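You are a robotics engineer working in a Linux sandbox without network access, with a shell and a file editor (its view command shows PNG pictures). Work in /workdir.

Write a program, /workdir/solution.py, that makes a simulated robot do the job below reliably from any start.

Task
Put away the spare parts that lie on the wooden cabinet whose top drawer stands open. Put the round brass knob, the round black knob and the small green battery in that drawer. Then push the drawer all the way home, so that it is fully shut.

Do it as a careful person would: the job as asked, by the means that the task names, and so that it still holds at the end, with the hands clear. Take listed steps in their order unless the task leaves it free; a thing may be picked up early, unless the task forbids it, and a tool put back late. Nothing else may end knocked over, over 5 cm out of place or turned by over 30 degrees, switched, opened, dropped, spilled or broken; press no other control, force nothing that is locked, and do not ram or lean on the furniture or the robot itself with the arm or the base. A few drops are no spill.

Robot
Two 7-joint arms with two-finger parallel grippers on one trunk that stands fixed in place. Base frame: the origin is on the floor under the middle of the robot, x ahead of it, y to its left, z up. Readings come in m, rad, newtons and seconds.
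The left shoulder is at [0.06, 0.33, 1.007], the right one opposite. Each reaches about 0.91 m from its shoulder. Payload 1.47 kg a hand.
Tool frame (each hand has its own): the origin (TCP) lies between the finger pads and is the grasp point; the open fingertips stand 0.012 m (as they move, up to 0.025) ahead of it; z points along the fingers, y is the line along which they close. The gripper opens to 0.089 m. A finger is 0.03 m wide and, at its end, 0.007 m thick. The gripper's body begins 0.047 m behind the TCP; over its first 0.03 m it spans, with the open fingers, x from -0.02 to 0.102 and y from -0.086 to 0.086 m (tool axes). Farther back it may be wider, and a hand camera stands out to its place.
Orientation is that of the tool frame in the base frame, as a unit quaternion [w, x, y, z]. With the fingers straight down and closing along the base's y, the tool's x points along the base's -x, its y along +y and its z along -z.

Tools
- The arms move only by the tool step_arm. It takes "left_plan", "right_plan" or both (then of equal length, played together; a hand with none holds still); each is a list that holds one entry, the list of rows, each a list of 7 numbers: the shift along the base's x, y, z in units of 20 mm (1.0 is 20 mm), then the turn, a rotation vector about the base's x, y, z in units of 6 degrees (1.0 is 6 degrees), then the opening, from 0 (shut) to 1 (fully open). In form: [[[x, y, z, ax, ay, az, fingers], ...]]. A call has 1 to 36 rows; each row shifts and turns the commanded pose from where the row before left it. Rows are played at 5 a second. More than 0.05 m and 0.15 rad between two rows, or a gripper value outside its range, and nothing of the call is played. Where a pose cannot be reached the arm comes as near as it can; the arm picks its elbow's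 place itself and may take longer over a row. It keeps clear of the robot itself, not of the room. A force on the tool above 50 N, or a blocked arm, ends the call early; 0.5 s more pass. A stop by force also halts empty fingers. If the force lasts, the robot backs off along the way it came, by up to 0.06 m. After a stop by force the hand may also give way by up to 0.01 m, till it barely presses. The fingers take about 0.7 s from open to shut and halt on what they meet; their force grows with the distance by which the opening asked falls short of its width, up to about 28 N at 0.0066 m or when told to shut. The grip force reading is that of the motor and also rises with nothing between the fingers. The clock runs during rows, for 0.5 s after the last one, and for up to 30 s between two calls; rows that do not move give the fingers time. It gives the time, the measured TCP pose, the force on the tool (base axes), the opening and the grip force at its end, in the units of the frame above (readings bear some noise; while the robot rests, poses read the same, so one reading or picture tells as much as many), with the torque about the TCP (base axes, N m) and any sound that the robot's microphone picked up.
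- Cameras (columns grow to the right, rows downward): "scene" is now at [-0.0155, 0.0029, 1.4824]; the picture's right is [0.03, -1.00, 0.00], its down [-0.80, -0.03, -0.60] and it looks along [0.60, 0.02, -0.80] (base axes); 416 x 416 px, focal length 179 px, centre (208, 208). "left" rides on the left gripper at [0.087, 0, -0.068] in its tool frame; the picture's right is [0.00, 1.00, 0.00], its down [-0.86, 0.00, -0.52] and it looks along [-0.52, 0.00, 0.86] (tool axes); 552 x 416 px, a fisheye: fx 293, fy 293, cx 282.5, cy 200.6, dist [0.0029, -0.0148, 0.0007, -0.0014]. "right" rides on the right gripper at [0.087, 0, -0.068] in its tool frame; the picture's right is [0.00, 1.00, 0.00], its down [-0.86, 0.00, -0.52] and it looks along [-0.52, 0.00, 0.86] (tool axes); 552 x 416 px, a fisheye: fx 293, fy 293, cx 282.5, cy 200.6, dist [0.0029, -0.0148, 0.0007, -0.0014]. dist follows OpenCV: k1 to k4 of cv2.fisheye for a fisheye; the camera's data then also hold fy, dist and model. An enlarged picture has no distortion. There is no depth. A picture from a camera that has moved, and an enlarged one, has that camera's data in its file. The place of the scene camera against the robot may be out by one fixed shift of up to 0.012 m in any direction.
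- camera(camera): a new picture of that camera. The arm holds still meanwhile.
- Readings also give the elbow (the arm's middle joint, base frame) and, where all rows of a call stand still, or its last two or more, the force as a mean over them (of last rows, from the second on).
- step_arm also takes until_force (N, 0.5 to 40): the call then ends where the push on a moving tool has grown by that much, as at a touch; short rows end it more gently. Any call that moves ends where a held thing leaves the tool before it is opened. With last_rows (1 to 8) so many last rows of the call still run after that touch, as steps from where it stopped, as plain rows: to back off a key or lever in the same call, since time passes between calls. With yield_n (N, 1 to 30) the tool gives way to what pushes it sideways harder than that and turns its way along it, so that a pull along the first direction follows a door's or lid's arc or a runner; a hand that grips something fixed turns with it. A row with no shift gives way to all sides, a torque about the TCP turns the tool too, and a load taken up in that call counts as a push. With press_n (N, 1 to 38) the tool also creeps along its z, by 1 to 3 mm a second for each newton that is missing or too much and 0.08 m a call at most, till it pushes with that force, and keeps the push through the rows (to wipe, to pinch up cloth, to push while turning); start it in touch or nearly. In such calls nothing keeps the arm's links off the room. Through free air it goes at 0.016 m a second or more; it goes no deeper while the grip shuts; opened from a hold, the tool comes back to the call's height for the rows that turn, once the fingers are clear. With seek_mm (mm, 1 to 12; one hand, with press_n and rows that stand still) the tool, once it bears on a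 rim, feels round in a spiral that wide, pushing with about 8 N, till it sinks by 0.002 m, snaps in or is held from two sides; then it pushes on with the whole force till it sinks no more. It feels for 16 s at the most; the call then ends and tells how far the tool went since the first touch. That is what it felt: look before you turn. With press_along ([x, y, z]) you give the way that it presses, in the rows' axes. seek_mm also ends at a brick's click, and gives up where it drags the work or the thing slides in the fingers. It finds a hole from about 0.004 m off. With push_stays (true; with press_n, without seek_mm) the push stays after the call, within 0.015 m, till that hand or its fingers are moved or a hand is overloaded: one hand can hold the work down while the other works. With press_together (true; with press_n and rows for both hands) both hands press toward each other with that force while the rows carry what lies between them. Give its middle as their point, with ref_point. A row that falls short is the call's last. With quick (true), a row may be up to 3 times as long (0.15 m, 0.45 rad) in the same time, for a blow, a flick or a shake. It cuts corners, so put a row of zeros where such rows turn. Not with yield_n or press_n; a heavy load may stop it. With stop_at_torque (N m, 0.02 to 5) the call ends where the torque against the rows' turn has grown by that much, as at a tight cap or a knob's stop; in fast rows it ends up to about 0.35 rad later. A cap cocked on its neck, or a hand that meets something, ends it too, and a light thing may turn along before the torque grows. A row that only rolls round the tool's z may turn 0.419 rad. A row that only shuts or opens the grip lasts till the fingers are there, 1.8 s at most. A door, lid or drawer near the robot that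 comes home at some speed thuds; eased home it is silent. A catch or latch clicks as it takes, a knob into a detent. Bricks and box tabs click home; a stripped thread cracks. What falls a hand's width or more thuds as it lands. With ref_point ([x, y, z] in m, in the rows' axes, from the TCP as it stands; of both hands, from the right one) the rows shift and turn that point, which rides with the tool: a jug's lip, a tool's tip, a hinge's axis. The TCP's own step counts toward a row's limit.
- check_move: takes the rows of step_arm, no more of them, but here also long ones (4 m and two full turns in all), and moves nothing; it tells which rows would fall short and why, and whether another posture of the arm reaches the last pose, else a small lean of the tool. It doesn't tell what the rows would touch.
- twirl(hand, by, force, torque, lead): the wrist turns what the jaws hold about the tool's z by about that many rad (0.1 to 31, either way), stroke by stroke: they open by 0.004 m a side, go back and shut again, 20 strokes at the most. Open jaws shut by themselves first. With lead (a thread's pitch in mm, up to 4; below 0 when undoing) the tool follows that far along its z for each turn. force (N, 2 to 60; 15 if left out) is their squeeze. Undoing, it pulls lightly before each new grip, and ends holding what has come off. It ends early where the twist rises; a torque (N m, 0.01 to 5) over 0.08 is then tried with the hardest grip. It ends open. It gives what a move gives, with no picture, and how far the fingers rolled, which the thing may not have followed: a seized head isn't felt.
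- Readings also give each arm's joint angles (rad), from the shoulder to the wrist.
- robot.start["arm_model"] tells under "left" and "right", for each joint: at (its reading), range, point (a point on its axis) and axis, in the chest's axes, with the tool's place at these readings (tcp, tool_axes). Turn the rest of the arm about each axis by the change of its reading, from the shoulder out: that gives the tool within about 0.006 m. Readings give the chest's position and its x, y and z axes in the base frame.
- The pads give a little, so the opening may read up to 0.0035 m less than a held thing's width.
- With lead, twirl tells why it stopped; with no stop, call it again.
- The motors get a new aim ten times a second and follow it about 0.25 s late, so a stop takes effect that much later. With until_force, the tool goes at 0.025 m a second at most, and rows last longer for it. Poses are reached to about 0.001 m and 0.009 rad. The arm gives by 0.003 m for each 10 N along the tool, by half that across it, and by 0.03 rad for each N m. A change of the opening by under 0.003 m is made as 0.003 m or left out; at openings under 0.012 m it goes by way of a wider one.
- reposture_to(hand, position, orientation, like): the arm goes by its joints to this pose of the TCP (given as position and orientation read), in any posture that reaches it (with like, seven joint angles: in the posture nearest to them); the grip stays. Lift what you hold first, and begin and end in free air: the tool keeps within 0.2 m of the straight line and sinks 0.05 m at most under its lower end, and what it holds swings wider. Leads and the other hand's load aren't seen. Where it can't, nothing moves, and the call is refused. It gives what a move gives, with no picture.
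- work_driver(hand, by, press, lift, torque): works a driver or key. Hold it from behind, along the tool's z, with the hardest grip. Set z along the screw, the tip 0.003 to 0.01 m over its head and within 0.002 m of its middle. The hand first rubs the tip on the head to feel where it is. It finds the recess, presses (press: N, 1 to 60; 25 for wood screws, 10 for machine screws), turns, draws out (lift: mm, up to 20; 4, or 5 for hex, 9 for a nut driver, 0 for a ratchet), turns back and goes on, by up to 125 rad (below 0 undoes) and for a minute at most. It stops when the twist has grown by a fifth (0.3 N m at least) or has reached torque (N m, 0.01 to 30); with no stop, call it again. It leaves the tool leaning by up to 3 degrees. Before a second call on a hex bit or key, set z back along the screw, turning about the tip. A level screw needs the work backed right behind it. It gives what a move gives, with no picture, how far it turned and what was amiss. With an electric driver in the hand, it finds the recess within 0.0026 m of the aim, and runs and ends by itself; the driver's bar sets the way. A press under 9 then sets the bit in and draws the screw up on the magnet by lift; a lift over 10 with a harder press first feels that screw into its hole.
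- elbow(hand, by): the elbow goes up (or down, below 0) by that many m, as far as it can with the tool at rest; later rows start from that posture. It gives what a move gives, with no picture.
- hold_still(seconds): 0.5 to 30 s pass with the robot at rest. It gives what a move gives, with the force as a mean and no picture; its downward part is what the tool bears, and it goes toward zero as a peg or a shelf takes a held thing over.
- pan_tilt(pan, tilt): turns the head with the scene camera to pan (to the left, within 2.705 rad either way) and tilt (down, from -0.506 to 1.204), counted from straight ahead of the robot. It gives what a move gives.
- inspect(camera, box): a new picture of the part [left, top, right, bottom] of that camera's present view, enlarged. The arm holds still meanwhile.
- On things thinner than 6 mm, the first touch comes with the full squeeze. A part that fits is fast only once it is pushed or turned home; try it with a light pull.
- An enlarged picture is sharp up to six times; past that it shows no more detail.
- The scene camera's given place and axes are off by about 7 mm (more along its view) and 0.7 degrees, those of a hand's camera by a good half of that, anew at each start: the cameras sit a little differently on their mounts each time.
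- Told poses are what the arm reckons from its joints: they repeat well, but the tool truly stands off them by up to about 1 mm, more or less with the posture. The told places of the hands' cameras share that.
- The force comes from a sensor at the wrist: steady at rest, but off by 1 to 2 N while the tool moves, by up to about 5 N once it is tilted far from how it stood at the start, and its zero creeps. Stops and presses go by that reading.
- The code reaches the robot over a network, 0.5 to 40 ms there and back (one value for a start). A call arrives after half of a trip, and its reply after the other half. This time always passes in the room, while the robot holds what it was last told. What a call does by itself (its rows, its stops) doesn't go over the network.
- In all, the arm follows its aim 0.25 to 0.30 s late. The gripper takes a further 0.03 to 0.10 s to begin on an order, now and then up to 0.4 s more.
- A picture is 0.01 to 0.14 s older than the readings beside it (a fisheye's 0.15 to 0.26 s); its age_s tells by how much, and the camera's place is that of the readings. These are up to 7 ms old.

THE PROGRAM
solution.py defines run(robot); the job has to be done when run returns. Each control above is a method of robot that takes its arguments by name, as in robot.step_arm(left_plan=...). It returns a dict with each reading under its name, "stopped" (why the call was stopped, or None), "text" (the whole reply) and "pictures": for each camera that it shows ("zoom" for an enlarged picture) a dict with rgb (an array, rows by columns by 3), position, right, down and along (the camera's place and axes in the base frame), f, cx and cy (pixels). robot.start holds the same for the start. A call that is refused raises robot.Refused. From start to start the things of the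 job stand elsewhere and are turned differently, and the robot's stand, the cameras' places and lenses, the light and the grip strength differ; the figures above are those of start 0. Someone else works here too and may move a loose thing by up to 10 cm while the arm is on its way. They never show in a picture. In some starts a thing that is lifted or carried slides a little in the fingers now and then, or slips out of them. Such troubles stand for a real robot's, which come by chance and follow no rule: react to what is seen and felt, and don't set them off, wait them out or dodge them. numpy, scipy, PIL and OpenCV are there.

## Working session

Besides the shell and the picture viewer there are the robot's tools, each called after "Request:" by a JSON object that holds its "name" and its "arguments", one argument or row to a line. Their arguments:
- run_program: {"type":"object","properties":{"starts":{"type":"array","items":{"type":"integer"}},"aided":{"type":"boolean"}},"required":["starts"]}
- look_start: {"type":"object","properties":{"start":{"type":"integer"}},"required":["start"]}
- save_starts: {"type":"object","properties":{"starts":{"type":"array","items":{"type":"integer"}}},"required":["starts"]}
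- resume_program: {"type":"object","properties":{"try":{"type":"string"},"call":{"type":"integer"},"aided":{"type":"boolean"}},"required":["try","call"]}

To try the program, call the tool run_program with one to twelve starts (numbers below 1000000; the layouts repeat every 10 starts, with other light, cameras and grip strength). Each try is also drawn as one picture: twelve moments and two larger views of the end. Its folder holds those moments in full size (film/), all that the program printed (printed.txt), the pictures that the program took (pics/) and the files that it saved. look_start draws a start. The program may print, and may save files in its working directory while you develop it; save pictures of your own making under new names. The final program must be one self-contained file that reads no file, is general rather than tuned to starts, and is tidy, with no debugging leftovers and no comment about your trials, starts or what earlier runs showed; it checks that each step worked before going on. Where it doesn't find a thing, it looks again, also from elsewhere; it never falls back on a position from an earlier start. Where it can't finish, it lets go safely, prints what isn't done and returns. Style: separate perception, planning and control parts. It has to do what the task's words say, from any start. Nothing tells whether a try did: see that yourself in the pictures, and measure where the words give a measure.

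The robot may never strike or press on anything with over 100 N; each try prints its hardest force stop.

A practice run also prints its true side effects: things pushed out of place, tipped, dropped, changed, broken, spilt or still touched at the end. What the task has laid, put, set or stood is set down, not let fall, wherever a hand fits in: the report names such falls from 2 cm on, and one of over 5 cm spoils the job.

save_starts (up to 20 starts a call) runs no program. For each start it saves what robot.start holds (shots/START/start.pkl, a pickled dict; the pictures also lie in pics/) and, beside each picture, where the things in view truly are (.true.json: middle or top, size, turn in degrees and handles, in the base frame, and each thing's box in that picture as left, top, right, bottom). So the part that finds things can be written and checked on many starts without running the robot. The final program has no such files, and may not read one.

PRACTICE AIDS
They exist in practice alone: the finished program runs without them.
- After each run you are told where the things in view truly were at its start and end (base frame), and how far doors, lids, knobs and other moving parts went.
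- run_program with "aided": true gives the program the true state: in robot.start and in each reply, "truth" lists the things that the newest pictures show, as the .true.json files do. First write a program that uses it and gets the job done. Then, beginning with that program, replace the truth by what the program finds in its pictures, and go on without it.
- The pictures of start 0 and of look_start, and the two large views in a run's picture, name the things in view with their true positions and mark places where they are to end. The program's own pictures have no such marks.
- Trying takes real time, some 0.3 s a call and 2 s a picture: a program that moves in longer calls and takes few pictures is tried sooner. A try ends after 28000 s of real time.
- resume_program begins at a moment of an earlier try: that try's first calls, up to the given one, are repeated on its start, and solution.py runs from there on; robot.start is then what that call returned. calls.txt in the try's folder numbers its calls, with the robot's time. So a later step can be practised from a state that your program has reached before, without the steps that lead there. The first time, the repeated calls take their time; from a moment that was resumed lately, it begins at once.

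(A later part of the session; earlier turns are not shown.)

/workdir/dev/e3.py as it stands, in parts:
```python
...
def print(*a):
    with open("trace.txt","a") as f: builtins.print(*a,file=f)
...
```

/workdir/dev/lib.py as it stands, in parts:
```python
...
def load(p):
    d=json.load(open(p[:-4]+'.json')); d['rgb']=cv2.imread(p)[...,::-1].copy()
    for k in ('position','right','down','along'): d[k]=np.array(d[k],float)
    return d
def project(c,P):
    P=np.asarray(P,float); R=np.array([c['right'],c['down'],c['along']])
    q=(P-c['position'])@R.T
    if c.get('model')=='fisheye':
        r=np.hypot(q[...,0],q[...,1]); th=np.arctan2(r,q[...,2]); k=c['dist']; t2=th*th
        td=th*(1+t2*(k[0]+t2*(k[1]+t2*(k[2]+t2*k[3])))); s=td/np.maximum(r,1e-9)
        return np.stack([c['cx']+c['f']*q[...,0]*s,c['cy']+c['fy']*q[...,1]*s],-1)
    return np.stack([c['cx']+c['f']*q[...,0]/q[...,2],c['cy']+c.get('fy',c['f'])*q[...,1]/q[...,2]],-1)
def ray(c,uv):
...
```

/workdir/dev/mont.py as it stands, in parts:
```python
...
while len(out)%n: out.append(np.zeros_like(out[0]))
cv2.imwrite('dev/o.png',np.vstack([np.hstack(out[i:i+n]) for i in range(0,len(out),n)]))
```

Request:
{"name": "run_program", "arguments": {
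  "starts": [1,2,4,5,6,7,8,9],
  "aided": true
}}

```text
start 1: the program ran to its end; ended at 152 s after 83 calls; force stops 0; side effects: none; picture: runs/006_start1/film.png
truly, at the start (base frame, m): cabinet knob middle [0.731, -0.034, 0.892], turned 108.0 degrees; bar drawer cabinet top drawer middle [0.592, 0.072, 0.757], slid to 0.12 (shut 0.0, open 0.44); fresh battery middle [0.68, 0.366, 0.884], turned 44.0 degrees; black knob middle [0.574, 0.024, 0.892], turned -49.0 degrees
truly, at the end (base frame, m): cabinet knob middle [0.664, 0.013, 0.748], turned 65.0 degrees; bar drawer cabinet top drawer middle [0.677, 0.157, 0.757], slid to -0.0 (shut 0.0, open 0.44); fresh battery middle [0.547, 0.139, 0.74], turned -20.0 degrees; black knob middle [0.481, 0.201, 0.748], turned -39.0 degrees
truly, parts that move: bar drawer cabinet top drawer slides from 0 (shut) to 440 (open) mm: 120 at the start, -0 to 182.6 on the way, -0 at the end; bar drawer cabinet middle drawer slides from 0 (shut) to 440 (open) mm: 0 at the start, 0 to 0 on the way, 0 at the end

start 2: the program ran to its end; ended at 152 s after 87 calls; force stops 0; side effects: none; picture: runs/006_start2/film.png
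truly, at the start (base frame, m): cabinet knob middle [0.648, -0.018, 0.892], turned -35.0 degrees; bar drawer cabinet top drawer middle [0.592, 0.072, 0.757], slid to 0.12 (shut 0.0, open 0.44); fresh battery middle [0.547, 0.178, 0.884], turned 25.0 degrees; black knob middle [0.547, 0.269, 0.892], turned -122.0 degrees
truly, at the end (base frame, m): cabinet knob middle [0.671, 0.009, 0.748], turned -83.0 degrees; bar drawer cabinet top drawer middle [0.677, 0.157, 0.757], slid to -0.0 (shut 0.0, open 0.44); fresh battery middle [0.546, 0.137, 0.74], turned -20.0 degrees; black knob middle [0.486, 0.2, 0.745], turned -66.0 degrees
truly, parts that move: bar drawer cabinet top drawer slides from 0 (shut) to 440 (open) mm: 120 at the start, -0 to 181.4 on the way, -0 at the end; bar drawer cabinet middle drawer slides from 0 (shut) to 440 (open) mm: 0 at the start, 0 to 0 on the way, 0 at the end

start 4: the program ran to its end; ended at 157 s after 85 calls; force stops 0; side effects: none; picture: runs/006_start4/film.png
truly, at the start (base frame, m): cabinet knob middle [0.639, -0.001, 0.892], turned 143.0 degrees; bar drawer cabinet top drawer middle [0.592, 0.072, 0.757], slid to 0.12 (shut 0.0, open 0.44); fresh battery middle [0.631, 0.122, 0.884], turned -113.0 degrees; black knob middle [0.576, 0.085, 0.892], turned 78.0 degrees
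truly, at the end (base frame, m): cabinet knob middle [0.69, 0.007, 0.745], turned 81.0 degrees; bar drawer cabinet top drawer middle [0.677, 0.157, 0.757], slid to -0.0 (shut 0.0, open 0.44); fresh battery middle [0.55, 0.141, 0.74], turned 160.0 degrees; black knob middle [0.487, 0.204, 0.745], turned 103.0 degrees
truly, parts that move: bar drawer cabinet top drawer slides from 0 (shut) to 440 (open) mm: 120 at the start, -0 to 180.8 on the way, -0 at the end; bar drawer cabinet middle drawer slides from 0 (shut) to 440 (open) mm: 0 at the start, 0 to 0 on the way, 0 at the end

start 5: the program ran to its end; ended at 129 s after 76 calls; force stops 0; side effects: none; picture: runs/006_start5/film.png
truly, at the start (base frame, m): cabinet knob middle [0.761, -0.129, 0.892], turned -162.0 degrees; bar drawer cabinet top drawer middle [0.592, 0.072, 0.757], slid to 0.12 (shut 0.0, open 0.44); fresh battery middle [0.643, 0.128, 0.884], turned 113.0 degrees; black knob middle [0.655, -0.016, 0.892], turned 22.0 degrees; flat pencil middle [0.692, 0.211, 0.879], turned 135.0 degrees
truly, at the end (base frame, m): cabinet knob middle [0.674, 0.027, 0.745], turned 148.0 degrees; bar drawer cabinet top drawer middle [0.677, 0.157, 0.757], slid to -0.0 (shut 0.0, open 0.44); fresh battery middle [0.487, 0.208, 0.74], turned 160.0 degrees; black knob middle [0.663, -0.017, 0.745], turned -18.0 degrees
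truly, parts that move: bar drawer cabinet top drawer slides from 0 (shut) to 440 (open) mm: 120 at the start, 0 to 179.5 on the way, -0 at the end; bar drawer cabinet middle drawer slides from 0 (shut) to 440 (open) mm: 0 at the start, 0 to 0 on the way, 0 at the end; bar cabinet drawer slides from 0 (shut) to 440 (open) mm: 0 at the start, 0 to 0 on the way, 0 at the end

start 6: the program ran to its end; ended at 153 s after 83 calls; force stops 0; side effects: none; picture: runs/006_start6/film.png
truly, at the start (base frame, m): cabinet knob middle [0.546, -0.025, 0.892], turned 151.0 degrees; bar drawer cabinet top drawer middle [0.557, 0.036, 0.757], slid to 0.12 (shut 0.0, open 0.44); fresh battery middle [0.637, 0.194, 0.884], turned 84.0 degrees; black knob middle [0.67, 0.127, 0.892], turned -42.0 degrees
truly, at the end (base frame, m): cabinet knob middle [0.64, -0.022, 0.745], turned 121.0 degrees; bar drawer cabinet top drawer middle [0.642, 0.121, 0.757], slid to -0.0 (shut 0.0, open 0.44); fresh battery middle [0.504, 0.097, 0.74], turned 161.0 degrees; black knob middle [0.45, 0.168, 0.745], turned -45.0 degrees
truly, parts that move: bar drawer cabinet top drawer slides from 0 (shut) to 440 (open) mm: 120 at the start, -0 to 152 on the way, -0 at the end; bar drawer cabinet middle drawer slides from 0 (shut) to 440 (open) mm: 0 at the start, 0 to 0 on the way, 0 at the end

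start 7: the program ran to its end; ended at 148 s after 79 calls; force stops 0; side effects: none; picture: runs/006_start7/film.png
truly, at the start (base frame, m): cabinet knob middle [0.685, 0.011, 0.892], turned 117.0 degrees; bar drawer cabinet top drawer middle [0.592, 0.072, 0.757], slid to 0.12 (shut 0.0, open 0.44); fresh battery middle [0.712, 0.484, 0.884], turned -108.0 degrees; black knob middle [0.716, 0.285, 0.892], turned 67.0 degrees; flat pencil middle [0.823, 0.342, 0.879], turned 135.0 degrees
truly, at the end (base frame, m): cabinet knob middle [0.547, 0.143, 0.748], turned 124.0 degrees; bar drawer cabinet top drawer middle [0.677, 0.157, 0.757], slid to -0.0 (shut 0.0, open 0.44); fresh battery middle [0.615, 0.08, 0.74], turned 159.0 degrees; black knob middle [0.494, 0.214, 0.745], turned 59.0 degrees
truly, parts that move: bar drawer cabinet top drawer slides from 0 (shut) to 440 (open) mm: 120 at the start, -0 to 180.1 on the way, -0 at the end; bar drawer cabinet middle drawer slides from 0 (shut) to 440 (open) mm: 0 at the start, 0 to 0 on the way, 0 at the end

start 8: the program ran to its end; ended at 142 s after 79 calls; force stops 0; side effects: none; picture: runs/006_start8/film.png
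truly, at the start (base frame, m): cabinet knob middle [0.803, 0.12, 0.892], turned -139.0 degrees; bar drawer cabinet top drawer middle [0.628, 0.107, 0.757], slid to 0.12 (shut 0.0, open 0.44); fresh battery middle [0.476, 0.299, 0.884], turned 113.0 degrees; black knob middle [0.712, 0.224, 0.892], turned 0.0 degrees; flat pencil middle [0.677, 0.341, 0.879], turned 135.0 degrees
truly, at the end (base frame, m): cabinet knob middle [0.588, 0.173, 0.745], turned -125.0 degrees; bar drawer cabinet top drawer middle [0.712, 0.192, 0.757], slid to -0.0 (shut 0.0, open 0.44); fresh battery middle [0.648, 0.113, 0.74], turned 160.0 degrees
truly, parts that move: bar drawer cabinet top drawer slides from 0 (shut) to 440 (open) mm: 120 at the start, -0 to 181.1 on the way, -0 at the end; bar drawer cabinet middle drawer slides from 0 (shut) to 440 (open) mm: 0 at the start, 0 to 0 on the way, 0 at the end

start 9: the program ran to its end; ended at 201 s after 112 calls; force stops 0; side effects: none; picture: runs/006_start9/film.png
truly, at the start (base frame, m): cabinet knob middle [0.652, -0.107, 0.892], turned -32.0 degrees; bar drawer cabinet top drawer middle [0.592, 0.001, 0.757], slid to 0.12 (shut 0.0, open 0.44); fresh battery middle [0.615, 0.092, 0.884], turned 79.0 degrees; black knob middle [0.595, 0.01, 0.892], turned 20.0 degrees; flat pencil middle [0.746, 0.131, 0.879], turned 135.0 degrees
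truly, at the end (base frame, m): cabinet knob middle [0.658, -0.141, 0.745], turned -156.0 degrees; bar drawer cabinet top drawer middle [0.677, 0.086, 0.757], slid to -0.0 (shut 0.0, open 0.44); fresh battery middle [0.551, 0.072, 0.74], turned 160.0 degrees; black knob middle [0.495, 0.145, 0.745], turned 10.0 degrees
truly, parts that move: bar drawer cabinet top drawer slides from 0 (shut) to 440 (open) mm: 120 at the start, -0 to 182.3 on the way, -0 at the end; bar drawer cabinet middle drawer slides from 0 (shut) to 440 (open) mm: 0 at the start, 0 to 0 on the way, 0 at the end
```

```bash
cd /workdir; for i in 1 2 4 5 6 7 8 9; do echo == $i; grep -h "MOVED\|LOST\|^lower\|^grip\|^carry.*stop\|^over.*stop\|^down.*stop\|^out.*stop\|^{\|heard" runs/006_start$i/trace.txt | sed 's/stopped in row.*force on.*pose now l/STOP/; s/ q \[.*//; s/; the commanded[a-z ]*//; s/.size.*yaw/yaw/' | cut -c1-130; done
```

```text
== 1
grip left 39.9 [0.574 0.024 0.904] err [1. 0. 1.]  F [0.3, -0.4, 0.6] w 0.0317
lower left 50.4 [0.352 0.072 0.736] err [ 1. -1. 25.] STOP F [0.0, 0.0, 0.2] w 0.0317
grip right 69.9 [ 0.728 -0.035  0.908] err [1. 0. 0.]  F [0.1, 0.0, 0.3] w 0.0317
lower right 80.3 [ 0.542 -0.119  0.736] err [-0. -0. 30.] stopped in row 27 (right hand): the force on the tool changed by as much
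grip left 101.1 [0.68  0.366 0.904] err [-0. -0. -1.]  F [0.2, -0.2, 0.4] w 0.0259
lower left 112.8 [0.415 0.008 0.736] err [ 1. -0. 24.] STOP F [-0.2, 0.3, 0.7] w 0.0259
heard: click
== 2
MOVED black knob [0.547 0.269 0.892] [0.504, 0.205, 0.889]
grip left 42.1 [0.504 0.205 0.904] err [-1.  0.  0.]  F [0.1, 0.0, 0.0] w 0.036
lower left 52.2 [0.352 0.072 0.736] err [ 1. -0. 24.] STOP F [0.0, 0.2, 0.5] w 0.036
grip right 72.2 [ 0.648 -0.018  0.904] err [1. 1. 0.]  F [0.1, 0.3, 0.2] w 0.0312
lower right 82.8 [ 0.542 -0.119  0.736] err [-0. -0. 24.] stopped in row 29 (right hand): the force on the tool changed by as much
grip left 102.5 [0.547 0.178 0.904] err [0. 1. 0.]  F [0.1, 0.0, 0.2] w 0.0259
lower left 113.4 [0.415 0.008 0.736] err [-0. -1. 25.] STOP F [-0.1, -0.1, 0.4] w 0.0259
heard: click
== 4
MOVED black knob [0.576 0.085 0.892] [0.583, 0.123, 0.893]
grip left 44.0 [0.592 0.174 0.904] err [ 0. -0.  0.]  F [-0.4, -0.3, 0.1] w 0.0353
lower left 54.8 [0.352 0.072 0.736] err [-0. -1. 24.] STOP F [-0.3, -0.6, 0.0] w 0.0353
grip right 75.7 [ 0.639 -0.001  0.904] err [ 0.  0. -0.]  F [-0.4, -0.2, 0.0] w 0.0313
lower right 84.1 [ 0.542 -0.119  0.736] err [ 0.  0. 62.] stopped in row 18 (right hand): the held thing left the toolF [0.2, -0.2
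LOST cabinet knob stopped in row 18 (right hand): the held thing left the tool
{'name': 'cabinet knob', 'centre': [0.559, -0.123, 0.745], yaw': 84.0, 'tilt': 70, 'foot_top_z': [0.72, 0.77]}
grip left 107.7 [0.631 0.122 0.904] err [0. 0. 0.]  F [0.3, -0.1, 0.8] w 0.026
lower left 119.4 [0.415 0.008 0.736] err [ 1. -1. 26.] STOP F [-0.5, 0.1, 0.3] w 0.026
heard: click
== 5
grip right 35.4 [ 0.655 -0.016  0.904] err [1. 0. 1.]  F [-0.1, 0.0, 0.0] w 0.0311
over right 39.8 [ 0.542 -0.119  0.866] err [-0. -0. -0.] stopped in row 7 (right hand): the held thing left the toolF [0.2, 0.1, -
LOST black knob stopped in row 7 (right hand): the held thing left the tool
{'name': 'black knob', 'centre': [0.533, -0.154, 0.745], yaw': -21.0, 'tilt': 70, 'foot_top_z': [0.722, 0.768]}
grip right 51.7 [ 0.758 -0.13   0.908] err [-0.  0.  0.]  F [0.0, 0.6, 0.5] w 0.0315
lower right 61.7 [ 0.542 -0.119  0.736] err [ 1.  1. 36.] stopped in row 26 (right hand): the force on the tool changed by as much
grip left 81.7 [0.643 0.128 0.904] err [-1.  0.  0.]  F [-0.5, 0.1, 0.1] w 0.0259
lower left 92.3 [0.352 0.072 0.736] err [-0. -0. 25.] STOP F [-0.3, 0.3, 1.1] w 0.0259
== 6
grip left 39.1 [0.67  0.127 0.904] err [-0.  0. -0.]  F [0.1, 0.2, 0.2] w 0.0311
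lower left 50.4 [0.326 0.047 0.736] err [ 1. -1. 24.] STOP F [-0.5, 0.6, 0.7] w 0.0311
grip right 71.0 [ 0.546 -0.025  0.904] err [ 1. -0.  1.]  F [0.4, -0.1, 0.1] w 0.0311
lower right 81.7 [ 0.517 -0.144  0.736] err [ 1.  0. 24.] stopped in row 29 (right hand): the force on the tool changed by as much
grip left 104.3 [0.637 0.194 0.904] err [1. 0. 1.]  F [0.3, 0.3, 2.3] w 0.0259
lower left 115.8 [ 0.39  -0.017  0.736] err [ 1. -0. 25.] STOP F [-0.3, 0.4, 1.1] w 0.0259
== 7
grip left 41.9 [0.716 0.285 0.904] err [ 1. -0.  0.]  F [-0.7, 0.2, 0.1] w 0.0317
lower left 53.5 [0.352 0.072 0.736] err [ 1. -1. 25.] STOP F [-0.6, 0.2, -0.7] w 0.0317
grip left 67.0 [0.684 0.012 0.907] err [ 0. -0. -0.]  F [-0.4, 0.4, -0.3] w 0.0317
lower left 77.6 [0.415 0.008 0.736] err [-0. -1. 27.] STOP F [-0.5, 0.5, 0.6] w 0.0317
grip left 96.6 [0.712 0.484 0.904] err [ 0. -0. -0.]  F [-0.7, 0.5, 1.5] w 0.0261
lower left 109.0 [ 0.479 -0.055  0.736] err [-0. -0. 24.] STOP F [-0.6, 0.0, 0.4] w 0.0261
heard: click
== 8
grip left 39.8 [0.712 0.224 0.904] err [0. 0. 0.]  F [0.6, 0.0, -0.3] w 0.0312
lower left 50.9 [0.388 0.107 0.736] err [ 0. -1. 25.] STOP F [-0.2, 0.3, 0.4] w 0.0312
grip left 65.1 [0.798 0.121 0.909] err [ 0.  0. -0.]  F [0.0, 0.2, -0.6] w 0.0316
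lower left 75.9 [0.451 0.043 0.736] err [ 0. -1. 31.] STOP F [0.4, 0.2, 0.3] w 0.0316
grip left 91.2 [0.476 0.299 0.904] err [ 1. -0.  0.]  F [-0.1, -0.1, -0.1] w 0.026
lower left 103.2 [ 0.515 -0.02   0.736] err [ 0. -0. 24.] STOP F [0.1, 0.5, 0.1] w 0.026
heard: click
== 9
grip left 40.1 [0.595 0.01  0.904] err [0. 0. 1.]  F [0.1, -0.2, -0.2] w 0.0316
lower left 52.1 [0.352 0.001 0.736] err [ 0.  1. 25.] STOP F [-0.1, 0.9, 1.0] w 0.0316
MOVED cabinet knob [ 0.652 -0.107  0.892] [0.698, -0.141, 0.892]
grip right 77.0 [ 0.71  -0.15   0.907] err [ 0. -1.  0.]  F [0.0, -0.4, 0.1] w 0.036
over right 79.8 [ 0.542 -0.19   0.866] err [78. 79. 79.] stopped in row 1 (right hand): the held thing left the toolF [0.1, 0.0, 0
LOST cabinet knob stopped in row 1 (right hand): the held thing left the tool
{'name': 'cabinet knob', 'centre': [0.609, -0.127, 0.889], yaw': -149.0, 'tilt': 70, 'foot_top_z': [0.865, 0.913]}
grip right 89.7 [ 0.609 -0.127  0.904] err [0. 1. 0.]  F [0.1, 0.1, 0.1] w 0.0356
lower right 99.8 [ 0.542 -0.19   0.736] err [ 1. -0. 38.] stopped in row 25 (right hand): the held thing left the toolF [-0.2, -0.
LOST cabinet knob stopped in row 25 (right hand): the held thing left the tool
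{'name': 'cabinet knob', 'centre': [0.523, -0.189, 0.951], yaw': 134.0, 'tilt': 74, 'foot_top_z': [0.926, 0.977]}
grip right 115.7 [ 0.575 -0.32   0.904] err [0. 0. 0.]  F [0.1, 0.0, 0.2] w 0.0
lower right 126.8 [ 0.542 -0.19   0.736] err [-1. -0. 21.] stopped in row 30 (right hand): the force on the tool changed by as muc
LOST cabinet knob STOPies on the row's line, as far along as the tool got
{'name': 'cabinet knob', 'centre': [0.575, -0.32, 0.745], yaw': 93.0, 'tilt': 70, 'foot_top_z': [0.719, 0.771]}
grip left 152.8 [0.615 0.092 0.904] err [ 0.  0. -0.]  F [0.5, 0.3, 0.4] w 0.026
lower left 163.7 [ 0.415 -0.063  0.736] err [ 0. -1. 35.] STOP F [0.3, 0.7, 1.2] w 0.026
heard: click
```

```bash
cd /workdir; grep -h -B3 -A2 "^LOST" runs/006_start9/trace.txt runs/006_start4/trace.txt runs/006_start5/trace.txt runs/005_start3/printed.txt | sed 's/stopped in row \([0-9]*\).*\(force on\|held thing\).* F /STOP\1 \2 F/; s/ q \[.*//' | grep -v '^{\|^LOST' | cut -c1-130; cat > dev/show.py <<'E'
import pickle,sys,cv2,numpy as np
# usage: show.py width ncols crop spec...   spec = run:tagprefix
w=int(sys.argv[1]); n=int(sys.argv[2]); crop=eval(sys.argv[3]); out=[]
for spec in sys.argv[4:]:
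    run,tags=spec.split(':'); L=pickle.load(open(f'runs/{run}/log.pkl','rb'))
    for i,e in enumerate(L):
        if any((str(i)==t if t.isdigit() else e['tag'].startswith(t)) for t in tags.split(',')):
            im=e['pic']['rgb'][...,::-1]
            if crop: im=im[crop[1]:crop[3],crop[0]:crop[2]]
            s=w/im.shape[1]; im=cv2.resize(im,None,fx=s,fy=s,interpolation=cv2.INTER_AREA if s<1 else cv2.INTER_CUBIC)
            cv2.putText(im,f"{run[-3:]} {i} {e['tag']}",(3,12),0,0.4,(0,255,255),1); out.append(im)
h=max(o.shape[0] for o in out); out=[np.pad(o,((0,h-o.shape[0]),(0,w-o.shape[1]),(0,0))) for o in out]
while len(out)%n: out.append(np.zeros_like(out[0]))
cv2.imwrite('dev/o.png',np.vstack([np.hstack(out[i:i+n]) for i in range(0,len(out),n)]))
E
python3 dev/show.py 240 7 "(130,90,430,390)" "006_start9:look cab,pre cab,at cab,held cab,lost cab" "005_start0:look bl,pre bl,at bl,held bl,released bl,above bl"  "005_start3:look,pre cab,at cab,held cab"
```

```text
grip right 77.0 [ 0.71  -0.15   0.907] err [ 0. -1.  0.]  F [0.0, -0.4, 0.1] w 0.036
carry right 79.2 [ 0.626 -0.106  0.946] err [-1.  0.  1.]  F [-0.1, -0.2, 0.1] w 0.0364
over right 79.8 [ 0.542 -0.19   0.866] err [78. 79. 79.] STOP1 held thing F[0.1, 0.0, 0.2] w 0.0
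 right 82.5 [ 0.621 -0.111  0.98 ] err [-1.  0. -1.]  F [0.1, 0.0, -0.1] w 0.0
--
carry right 91.9 [ 0.626 -0.106  0.946] err [ 0. -0.  1.]  F [0.0, -0.3, -0.6] w 0.0356
over right 93.9 [ 0.542 -0.19   0.866] err [-0. -0. -0.]  F [0.1, 0.0, -0.3] w 0.0356
lower right 99.8 [ 0.542 -0.19   0.736] err [ 1. -0. 38.] STOP25 held thing F[-0.2, -0.4, 1.6] w 0.0172
 right 108.5 [ 0.544 -0.19   0.98 ] err [ 0.  0. -0.]  F [0.2, -0.1, -0.6] w 0.0168
--
carry right 118.3 [ 0.626 -0.106  0.946] err [0. 0. 0.]  F [0.1, 0.0, 0.1] w 0.0
over right 120.3 [ 0.542 -0.19   0.866] err [-0. -1. -0.]  F [0.1, -0.2, 0.0] w 0.0
lower right 126.8 [ 0.542 -0.19   0.736] err [-1. -0. 21.] STOP30 force on F[0.0, 0.0, 0.0] w 0.0
 right 136.3 [ 0.542 -0.19   0.98 ] err [0. 1. 0.]  F [0.0, 0.1, 0.0] w 0.0
--
carry right 78.0 [ 0.626 -0.035  0.946] err [ 0. -1.  0.]  F [0.0, -0.5, -0.8] w 0.0313
over right 80.2 [ 0.542 -0.119  0.866] err [0. 1. 0.]  F [-0.3, -0.6, -0.6] w 0.0313
lower right 84.1 [ 0.542 -0.119  0.736] err [ 0.  0. 62.] STOP18 held thing F[0.2, -0.2, 0.0] w 0.0
 right 92.0 [ 0.543 -0.119  0.98 ] err [-0. -0.  0.]  F [-0.4, -0.1, 0.1] w 0.0
--
grip right 35.4 [ 0.655 -0.016  0.904] err [1. 0. 1.]  F [-0.1, 0.0, 0.0] w 0.0311
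carry right 37.7 [ 0.626 -0.035  0.946] err [-0. -0. -0.]  F [0.0, -0.2, -1.0] w 0.0311
over right 39.8 [ 0.542 -0.119  0.866] err [-0. -0. -0.] STOP7 held thing F[0.2, 0.1, -0.3] w 0.0
 right 44.9 [ 0.542 -0.119  0.98 ] err [-0.  0.  1.]  F [0.1, 0.2, -0.3] w 0.0
--
carry left 70.2 [0.57  0.092 0.946] err [-0. -0. -0.]  F [-0.1, 0.2, -0.6] w 0.0315
over left 72.2 [0.486 0.008 0.866] err [ 0.  0. -1.]  F [-0.1, -0.1, -0.4] w 0.0315
lower left 77.2 [0.486 0.008 0.736] err [ 0.  1. 38.] STOP24 held thing F[0.1, 0.2, -0.2] w 0.0
 left 86.0 [0.486 0.009 0.98 ] err [-0. -0.  1.]  F [0.0, 0.2, 0.1] w 0.0
```

View /workdir/dev/o.png

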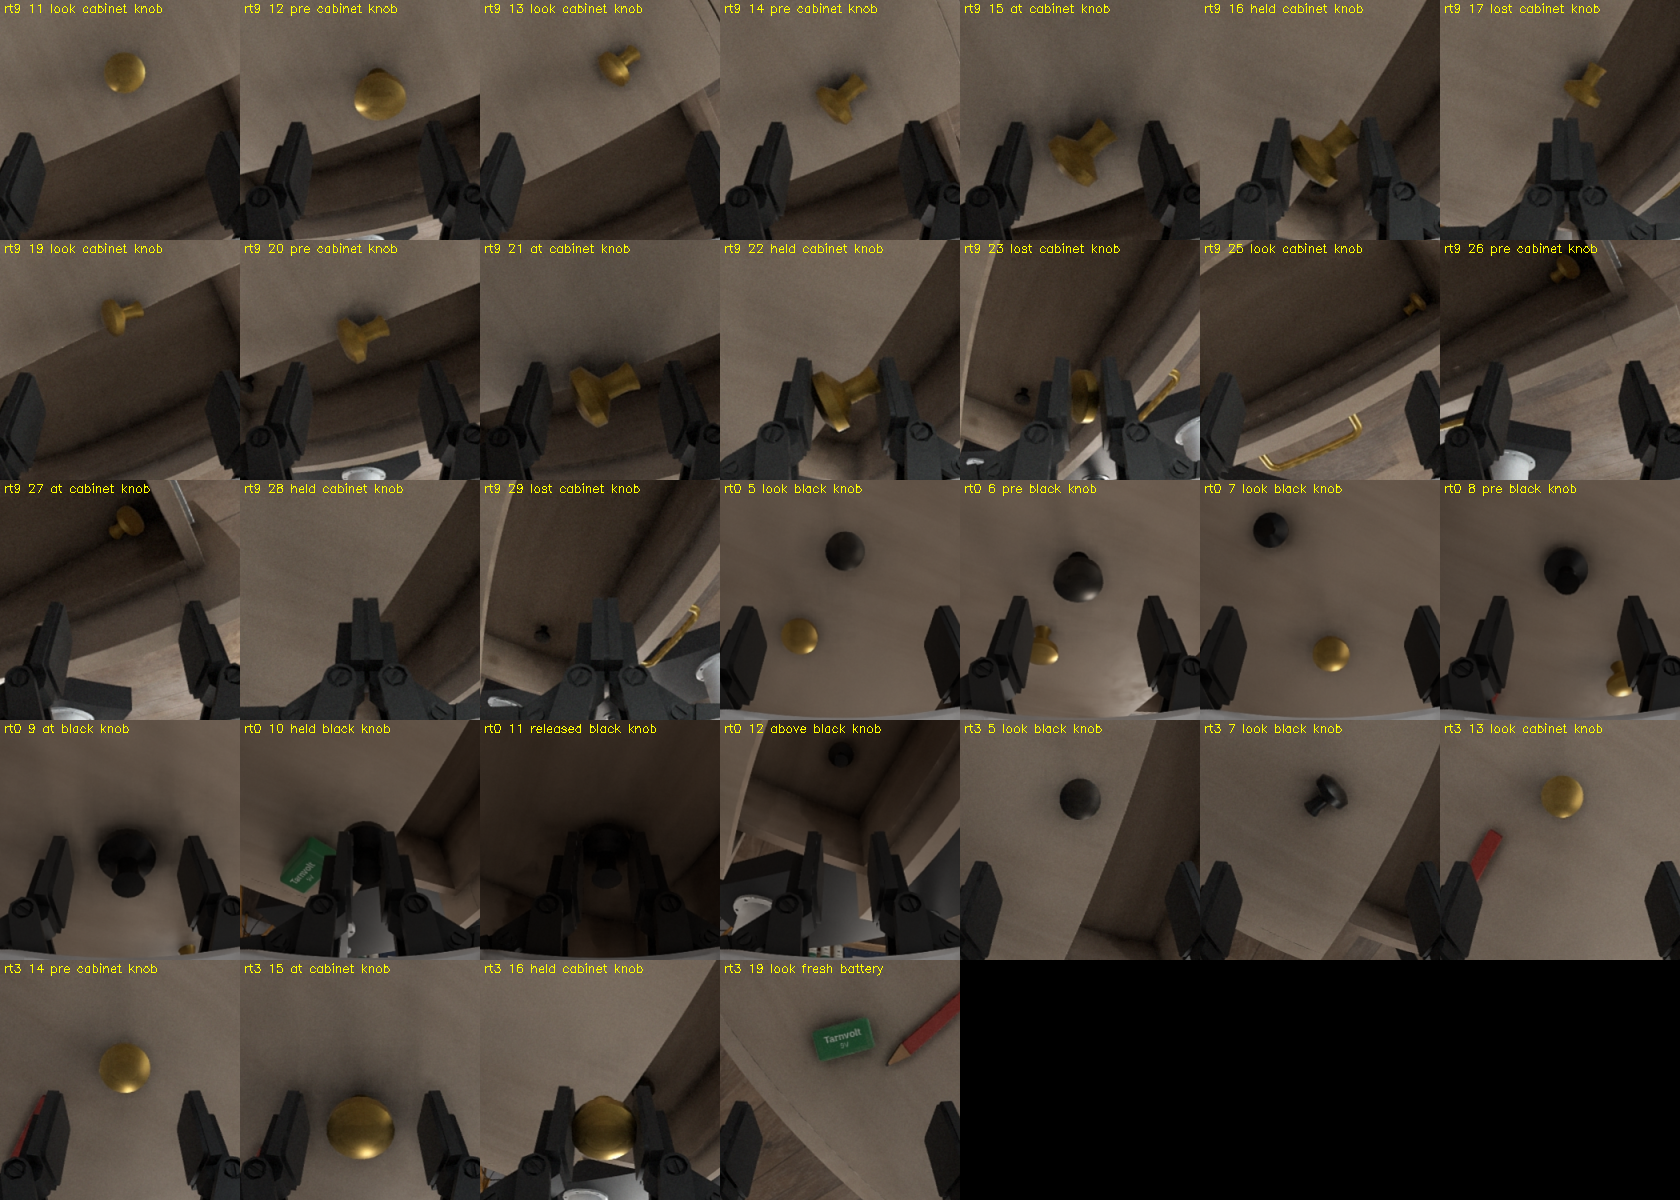

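```bash
cd /workdir; cat > dev/col.py <<'E'
import sys; sys.path.insert(0,'dev')
from lib import *
def feat(rgb):
    f=cv2.GaussianBlur(rgb.astype(np.float32),(0,0),1.0)+4
    l=np.log(f); return np.stack([np.log(f.mean(2)),l[...,0]-l[...,1],l[...,2]-l[...,1]],-1)
P=np.set_printoptions(precision=2,suppress=True,linewidth=200)
for run in sorted(glob.glob('runs/00[56]_*')):
    L=pickle.load(open(run+'/log.pkl','rb')); done=set()
    for e in L:
        if not e['tag'].startswith('look') or e['tag'] in done: continue
        done.add(e['tag']); name=e['tag'][5:]; c=np.array(e['truth'][name]['centre']); pic=e['pic']; F=feat(pic['rgb'])
        uv=project(pic,c+[0,0,0.009]); yy,xx=np.mgrid[:416,:552]; r=np.hypot(xx-uv[0],yy-uv[1])
        wood=np.median(F[(r>45)&(r<70)],0); G=F-wood
        # nearest blob centre
        m=((np.abs(G[...,1])+np.abs(G[...,2])>0.3)|(G[...,0]<-0.5))&(r<36)
        cx,cy=xx[m].mean(),yy[m].mean(); r2=np.hypot(xx-cx,yy-cy); ins=G[r2<15]; ring=G[(r2>28)&(r2<33)]
        print(run[-2:],e['cam'][0],name[:5],'wood',np.exp(wood[0]).round(),wood[1:],'L',np.percentile(ins[:,0],[5,50,95]),'a',np.percentile(ins[:,1],[5,50,95]),'b',np.percentile(ins[:,2],[5,50,95]),'ringL',np.percentile(ring[:,0],[5,50]),'off',np.round([cx-uv[0],cy-uv[1]]))
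    e=[e for e in L if e['tag']=='inside'][0]; pic=e['pic']; F=feat(pic['rgb']); wood=np.median(F[20:60,200:360].reshape(-1,3),0); G=F-wood
    s='   drawer %s'%np.median(G[150:230,200:360].reshape(-1,3),0)
    print(s,'sd',G[150:230,270:300].reshape(-1,3).std(0))
E
python3 dev/col.py | sort -k3,3 -s; python3 dev/show.py 400 4 None "005_start0:zoom,front,edge,inside" "006_start5:zoom,front,inside,shut" "006_start7:zoom,front,inside,handle"
```

```text
   drawer [-0.8   0.05 -0.06] sd [0.24 0.27 0.09]
   drawer [-0.9   0.08 -0.06] sd [0.15 0.01 0.01]
   drawer [-0.93  0.06 -0.06] sd [0.23 0.25 0.09]
   drawer [-0.75  0.06 -0.06] sd [0.17 0.01 0.01]
   drawer [-0.78  0.07 -0.06] sd [0.11 0.01 0.01]
   drawer [-0.82  0.07 -0.06] sd [0.15 0.02 0.02]
   drawer [-0.72  0.07 -0.07] sd [0.05 0.01 0.01]
   drawer [-0.77  0.07 -0.06] sd [0.12 0.01 0.01]
   drawer [-0.87  0.07 -0.08] sd [0.2  0.29 0.1 ]
   drawer [-0.73  0.07 -0.08] sd [0.06 0.02 0.02]
t0 l black wood 84.0 [ 0.15 -0.15] L [-1.62 -1.3  -1.01] a [-0.06 -0.01  0.03] b [-0.04  0.01  0.06] ringL [-0.21 -0.14] off [ 1. -4.]
t3 l black wood 95.0 [ 0.12 -0.13] L [-1.59 -1.3  -1.03] a [-0.06 -0.03  0.02] b [-0.05  0.01  0.08] ringL [-0.21 -0.12] off [-3.  4.]
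t1 l black wood 109.0 [ 0.15 -0.15] L [-1.43 -1.26 -0.91] a [-0.08 -0.04 -0.  ] b [-0.01  0.02  0.06] ringL [-0.32 -0.14] off [-6.  1.]
t2 l black wood 94.0 [ 0.08 -0.13] L [-1.46 -1.26 -1.01] a [-0.07 -0.04  0.01] b [-0.02  0.02  0.06] ringL [-0.26 -0.14] off [-5. -4.]
t4 l black wood 100.0 [ 0.12 -0.13] L [-1.39 -1.23 -1.04] a [-0.07 -0.01  0.04] b [-0.02  0.02  0.06] ringL [-0.24 -0.11] off [-5.  5.]
t5 r black wood 93.0 [ 0.12 -0.13] L [-1.4  -1.28 -1.  ] a [-0.07 -0.03  0.03] b [-0.02  0.02  0.08] ringL [-0.21 -0.13] off [-5. -7.]
t6 l black wood 103.0 [ 0.2  -0.21] L [-1.45 -1.27 -1.12] a [-0.07 -0.03  0.01] b [-0.03  0.01  0.06] ringL [-0.26 -0.16] off [-2.  5.]
t7 l black wood 73.0 [ 0.17 -0.2 ] L [-1.34 -1.14 -1.  ] a [-0.04 -0.02  0.01] b [-0.04 -0.01  0.03] ringL [-0.28 -0.19] off [-4.  0.]
t8 l black wood 86.0 [ 0.2  -0.17] L [-1.44 -1.27 -1.03] a [-0.05 -0.01  0.06] b [-0.04  0.01  0.06] ringL [-0.36 -0.15] off [-2. -2.]
t9 l black wood 93.0 [ 0.12 -0.17] L [-1.44 -1.21 -1.03] a [-0.06 -0.02  0.03] b [-0.03  0.    0.04] ringL [-0.19 -0.14] off [4. 7.]
t0 l cabin wood 88.0 [ 0.14 -0.15] L [-0.58 -0.47 -0.04] a [0.1  0.13 0.16] b [-0.68 -0.6  -0.52] ringL [-0.24 -0.13] off [ 4. -3.]
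t3 l cabin wood 97.0 [ 0.12 -0.12] L [-0.49 -0.41 -0.09] a [0.1  0.12 0.16] b [-0.63 -0.57 -0.51] ringL [-0.36 -0.15] off [1. 1.]
t1 r cabin wood 126.0 [ 0.16 -0.17] L [-0.58 -0.47 -0.09] a [0.09 0.12 0.16] b [-0.64 -0.56 -0.52] ringL [-0.35 -0.11] off [ 0. -2.]
t2 r cabin wood 107.0 [ 0.11 -0.12] L [-0.59 -0.46 -0.09] a [0.1  0.13 0.17] b [-0.63 -0.57 -0.52] ringL [-0.27 -0.11] off [-2.  0.]
t4 r cabin wood 116.0 [ 0.12 -0.13] L [-0.52 -0.4  -0.23] a [0.1  0.12 0.17] b [-0.64 -0.56 -0.51] ringL [-0.23 -0.12] off [ 1. 11.]
t5 r cabin wood 114.0 [ 0.12 -0.12] L [-0.61 -0.49 -0.12] a [0.1  0.13 0.17] b [-0.63 -0.57 -0.52] ringL [-0.28 -0.15] off [-6. -6.]
t6 r cabin wood 135.0 [ 0.19 -0.21] L [-0.48 -0.4  -0.19] a [0.1  0.12 0.16] b [-0.61 -0.54 -0.5 ] ringL [-0.21 -0.14] off [8. 5.]
t7 l cabin wood 91.0 [ 0.17 -0.21] L [-0.61 -0.43 -0.27] a [0.09 0.12 0.16] b [-0.69 -0.6  -0.54] ringL [-0.24 -0.14] off [-0. -0.]
t8 l cabin wood 111.0 [ 0.19 -0.17] L [-0.57 -0.45 -0.07] a [0.1  0.12 0.15] b [-0.61 -0.57 -0.51] ringL [-0.37 -0.14] off [0. 1.]
t9 r cabin wood 95.0 [ 0.12 -0.14] L [-0.54 -0.4  -0.16] a [0.1  0.12 0.16] b [-0.63 -0.58 -0.52] ringL [-0.25 -0.14] off [ 4. -2.]
t0 l fresh wood 88.0 [ 0.15 -0.16] L [-0.66 -0.53  0.06] a [-0.94 -0.72 -0.33] b [-0.35 -0.27 -0.02] ringL [-0.64 -0.42] off [-1. -2.]
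t3 l fresh wood 85.0 [ 0.12 -0.14] L [-0.58 -0.45  0.13] a [-0.9  -0.69 -0.31] b [-0.34 -0.25 -0.02] ringL [-0.58 -0.39] off [0. 2.]
t1 l fresh wood 98.0 [ 0.14 -0.15] L [-0.6  -0.45  0.1 ] a [-0.9  -0.71 -0.31] b [-0.33 -0.24 -0.01] ringL [-0.63 -0.36] off [-5.  2.]
t2 l fresh wood 96.0 [ 0.07 -0.13] L [-0.62 -0.49  0.08] a [-0.88 -0.65 -0.3 ] b [-0.34 -0.25 -0.02] ringL [-0.64 -0.41] off [-1. -2.]
t4 l fresh wood 112.0 [ 0.12 -0.13] L [-0.62 -0.54  0.05] a [-0.88 -0.75 -0.33] b [-0.33 -0.28 -0.03] ringL [-0.64 -0.34] off [-2.  7.]
t5 l fresh wood 81.0 [ 0.13 -0.14] L [-0.64 -0.49  0.08] a [-0.91 -0.73 -0.32] b [-0.35 -0.26 -0.03] ringL [-0.6  -0.42] off [-3. -4.]
t6 l fresh wood 92.0 [ 0.2  -0.21] L [-0.62 -0.52  0.05] a [-0.87 -0.72 -0.32] b [-0.34 -0.28 -0.03] ringL [-0.62 -0.35] off [-1.  4.]
t7 l fresh wood 69.0 [ 0.18 -0.22] L [-0.61 -0.48  0.09] a [-0.89 -0.67 -0.31] b [-0.36 -0.26 -0.02] ringL [-0.62 -0.41] off [ 0. -1.]
t8 l fresh wood 112.0 [ 0.18 -0.16] L [-0.65 -0.51  0.07] a [-0.88 -0.71 -0.31] b [-0.34 -0.26 -0.02] ringL [-0.59 -0.37] off [-1.  1.]
t9 l fresh wood 89.0 [ 0.11 -0.17] L [-0.61 -0.5   0.07] a [-0.85 -0.71 -0.32] b [-0.33 -0.26 -0.03] ringL [-0.6  -0.41] off [2. 7.]
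```

View /workdir/dev/o.png

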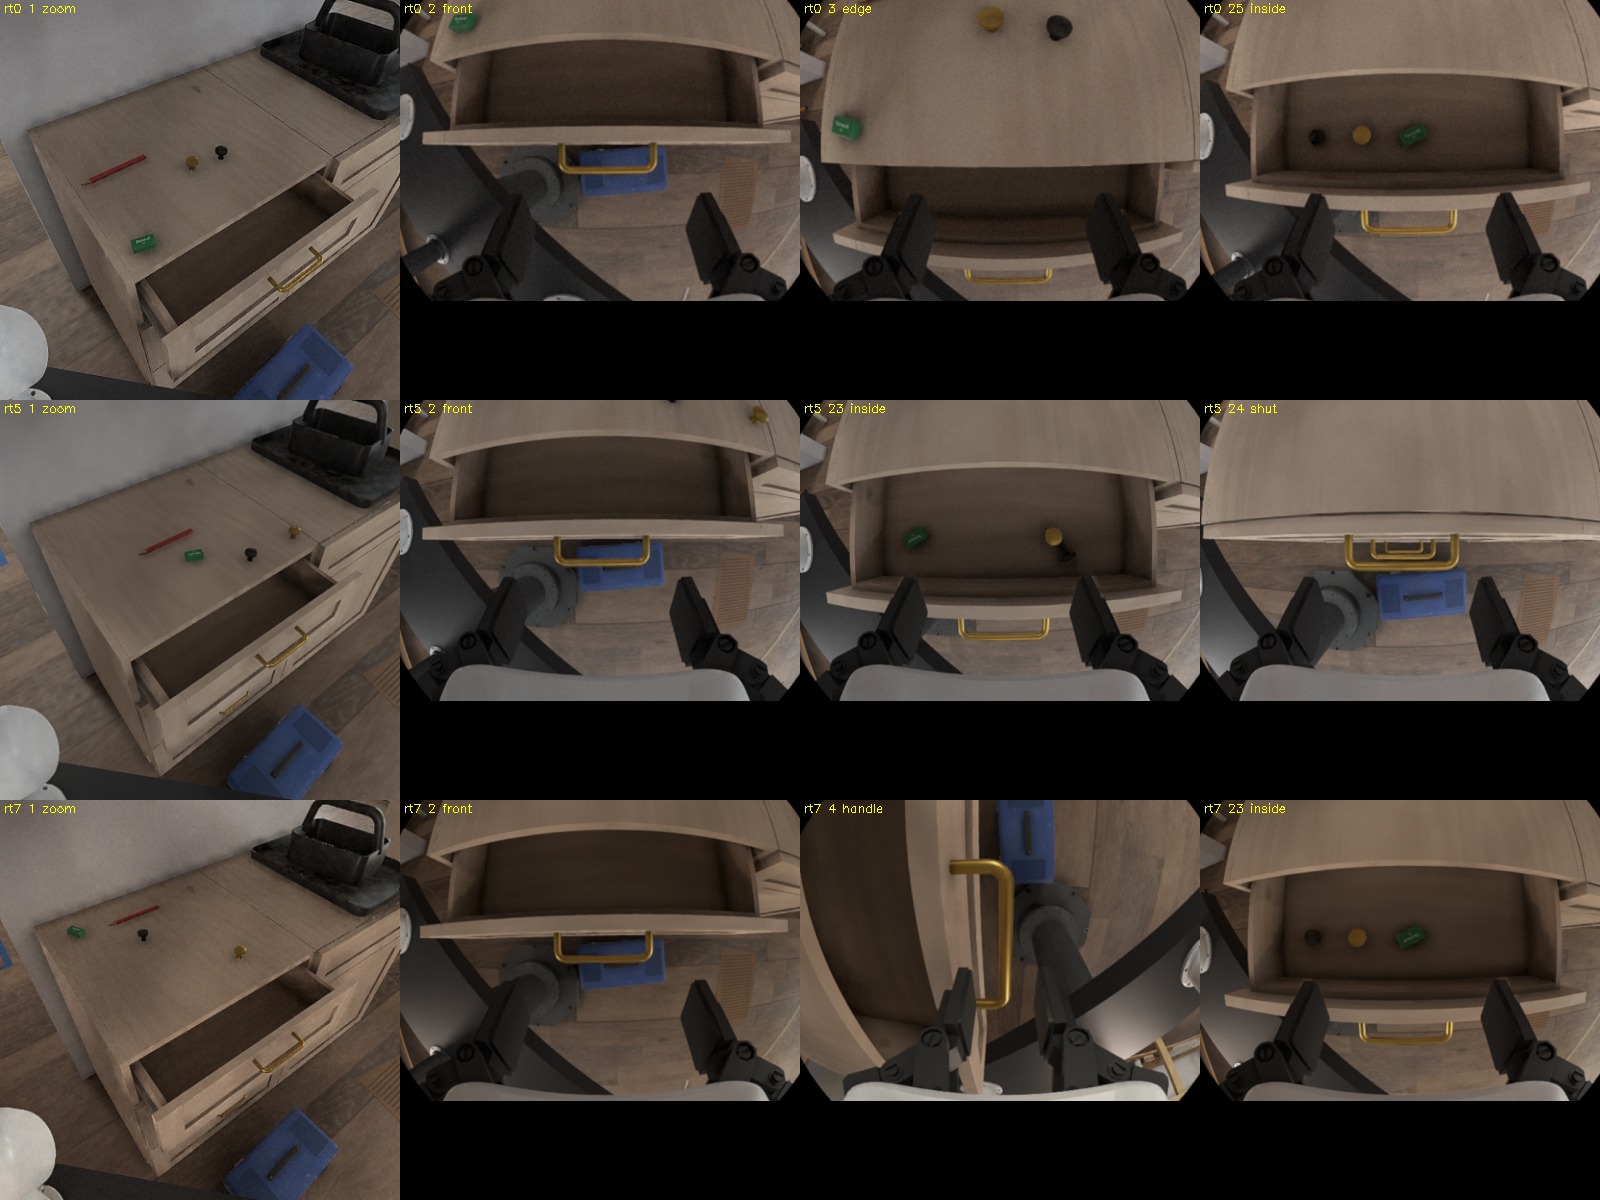

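```bash
cd /workdir; cat > dev/tips.py <<'E'
import sys; sys.path.insert(0,'dev')
from lib import *
from scipy.spatial.transform import Rotation
from scipy.optimize import least_squares
# fingertip pixels in the 'look' pictures, and the true camera error from known parts
def tips(pic):
    g=cv2.GaussianBlur(pic['rgb'].astype(np.float32).mean(2),(0,0),0.8); out=[]
    for sx in (-1,1):
        x0=int(pic['cx']+sx*122); box=g[225:300,x0-30:x0+30]
        bg=np.median(box[:12]); fg=np.percentile(box[-15:],15)
        if fg>0.5*bg: return None
        cov=np.clip((bg*0.85-box)/(bg*0.85-fg*1.3),0,1)
        n,lab=cv2.connectedComponents((cov>0.5).astype(np.uint8)); k=np.bincount(lab[-1],minlength=n)[1:].argmax()+1
        m=lab==k; top=np.argmax(m.sum(1)>=6)
        if top<3: return None
        ys,xs=np.nonzero(m[top:top+8]); out.append([xs.mean()+x0-30,top+225])
    return np.array(out)
rows=[]
for run in sorted(glob.glob('runs/00[56]_*')):
    L=pickle.load(open(run+'/log.pkl','rb'))
    for e in L:
        if not e['tag'].startswith('look'): continue
        pic=e['pic']; t=tips(pic); h=e['cam']
        if t is None: continue
        q=e['read'][h+'_orientation']; R=Rotation.from_quat([*q[1:],q[0]]).as_matrix(); p=np.array(e['read'][h+'_position'])
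        d=ray(pic,t)@R; c=(pic['position']-p)@R; w=e['read'][h+'_width']
        s=(np.array([-1,1])*(w/2+0.0045)-c[1]); 
        k=(s[1]-s[0])/(d[1,1]-d[0,1]); P=c+k*d
        print(run[-2:],h[0],t.round(1).ravel(),'cam',(c*1000).round(1),'tip mid',(P.mean(0)*1000).round(1),w); rows.append(P.mean(0))
print(np.mean(rows,0),np.std(rows,0))
E
python3 dev/tips.py; python3 dev/show.py 520 3 "(90,215,480,416)" "006_start7:look bl,pre bl,at bl,at fresh,held fresh" "006_start2:at bl" >/dev/null; cp dev/o.png dev/o1.png;  python3 dev/show.py 260 6 "(215,140,365,290)" "006_start9:20,21,13"  "006_start2:7,8,9" ; python3 -c "
import cv2,numpy as np
a=cv2.imread('dev/o1.png');b=cv2.imread('dev/o.png'); m=np.vstack([a,b]); cv2.imwrite('dev/o.png',(255*(m/255.)**0.7).astype(np.uint8))"
```

```text
t0 l [164.8 248.  409.5 247. ] cam [ 86.6   0.2 -67.5] tip mid [14.1  1.9 16.3] 0.0888
t0 l [164.6 248.  409.4 247. ] cam [ 86.6   0.3 -67.6] tip mid [14.1  2.  16.1] 0.0888
t0 l [164.7 248.  409.5 247. ] cam [ 86.5   0.6 -67.7] tip mid [14.   2.2 15.9] 0.0888
t3 l [156.5 267.  411.2 267. ] cam [ 85.9  -0.3 -67.7] tip mid [10.7  0.3  7.7] 0.0888
t3 l [184.8 236.  412.1 267. ] cam [ 86.2  -0.5 -67.6] tip mid [ 6.4  6.  22.4] 0.0888
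t3 l [156.3 266.  411.7 267. ] cam [ 86.1  -0.3 -67.3] tip mid [11.2  0.3  7.8] 0.0888
t1 r [162.2 254.  408.7 252. ] cam [ 86.6  -0.5 -68.4] tip mid [13.   0.3 13.2] 0.0888
t1 l [146.8 258.  409.4 258. ] cam [ 87.   -0.5 -67. ] tip mid [16.6 -2.1  7.6] 0.0888
t2 l [156.9 252.  408.1 250. ] cam [ 86.7  -0.4 -67.2] tip mid [15.2 -0.4 13.2] 0.0888
t2 l [156.6 252.  429.7 240. ] cam [ 87.    0.2 -67.6] tip mid [23.4  3.6  6.6] 0.0888
t4 r [166.4 265.  423.4 232. ] cam [ 86.3  -0.2 -68.5] tip mid [17.5  4.5 10.3] 0.0887
t4 l [153.3 264.  395.8 266. ] cam [ 86.5  -0.5 -67.4] tip mid [ 7.7 -3.6 12.7] 0.0887
t5 r [150.5 244.  411.6 228. ] cam [ 87.2   0.1 -68.3] tip mid [23.2 -0.2 12.1] 0.0889
t5 r [150.5 244.  394.4 244. ] cam [ 87.1  -0.1 -67.9] tip mid [15.4 -3.9 17.2] 0.0889
t5 l [153.9 248.  412.5 247. ] cam [ 86.1   0.2 -67.5] tip mid [17.8  0.4 11.2] 0.0889
t6 l [158.6 261.  404.6 261. ] cam [ 86.1  -0.2 -67.9] tip mid [ 9.9 -0.4 11.9] 0.0887
t6 r [173.9 253.  413.1 258. ] cam [ 86.5   0.4 -68.4] tip mid [ 9.6  4.6 15.5] 0.0887
t6 l [158.2 261.  404.7 261. ] cam [ 86.2  -0.5 -67.6] tip mid [10.1 -0.8 12. ] 0.0887
t7 l [148.3 262.  418.7 262. ] cam [ 86.6  -0.5 -67.3] tip mid [17.5 -0.1  3.9] 0.0888
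t7 l [148.1 261.  418.2 262. ] cam [ 87.1  -0.4 -67.2] tip mid [18.2 -0.1  3.7] 0.0884
t8 l [153.3 260.  406.3 262. ] cam [ 86.3  -0.6 -67.6] tip mid [12.3 -1.6  9.7] 0.0888
t8 l [153.4 260.  406.2 262. ] cam [ 86.1  -1.1 -67.3] tip mid [11.9 -1.9 10. ] 0.0888
t8 l [154.1 260.  428.9 228. ] cam [ 86.1  -0.5 -67.5] tip mid [23.4  2.6  6.3] 0.0888
t9 l [164.6 263.  407.8 265. ] cam [ 86.2   0.7 -67.3] tip mid [ 8.4  1.9 12.6] 0.0884
[0.01423007 0.00064325 0.01150773] [0.00470635 0.00243941 0.00437301]
```

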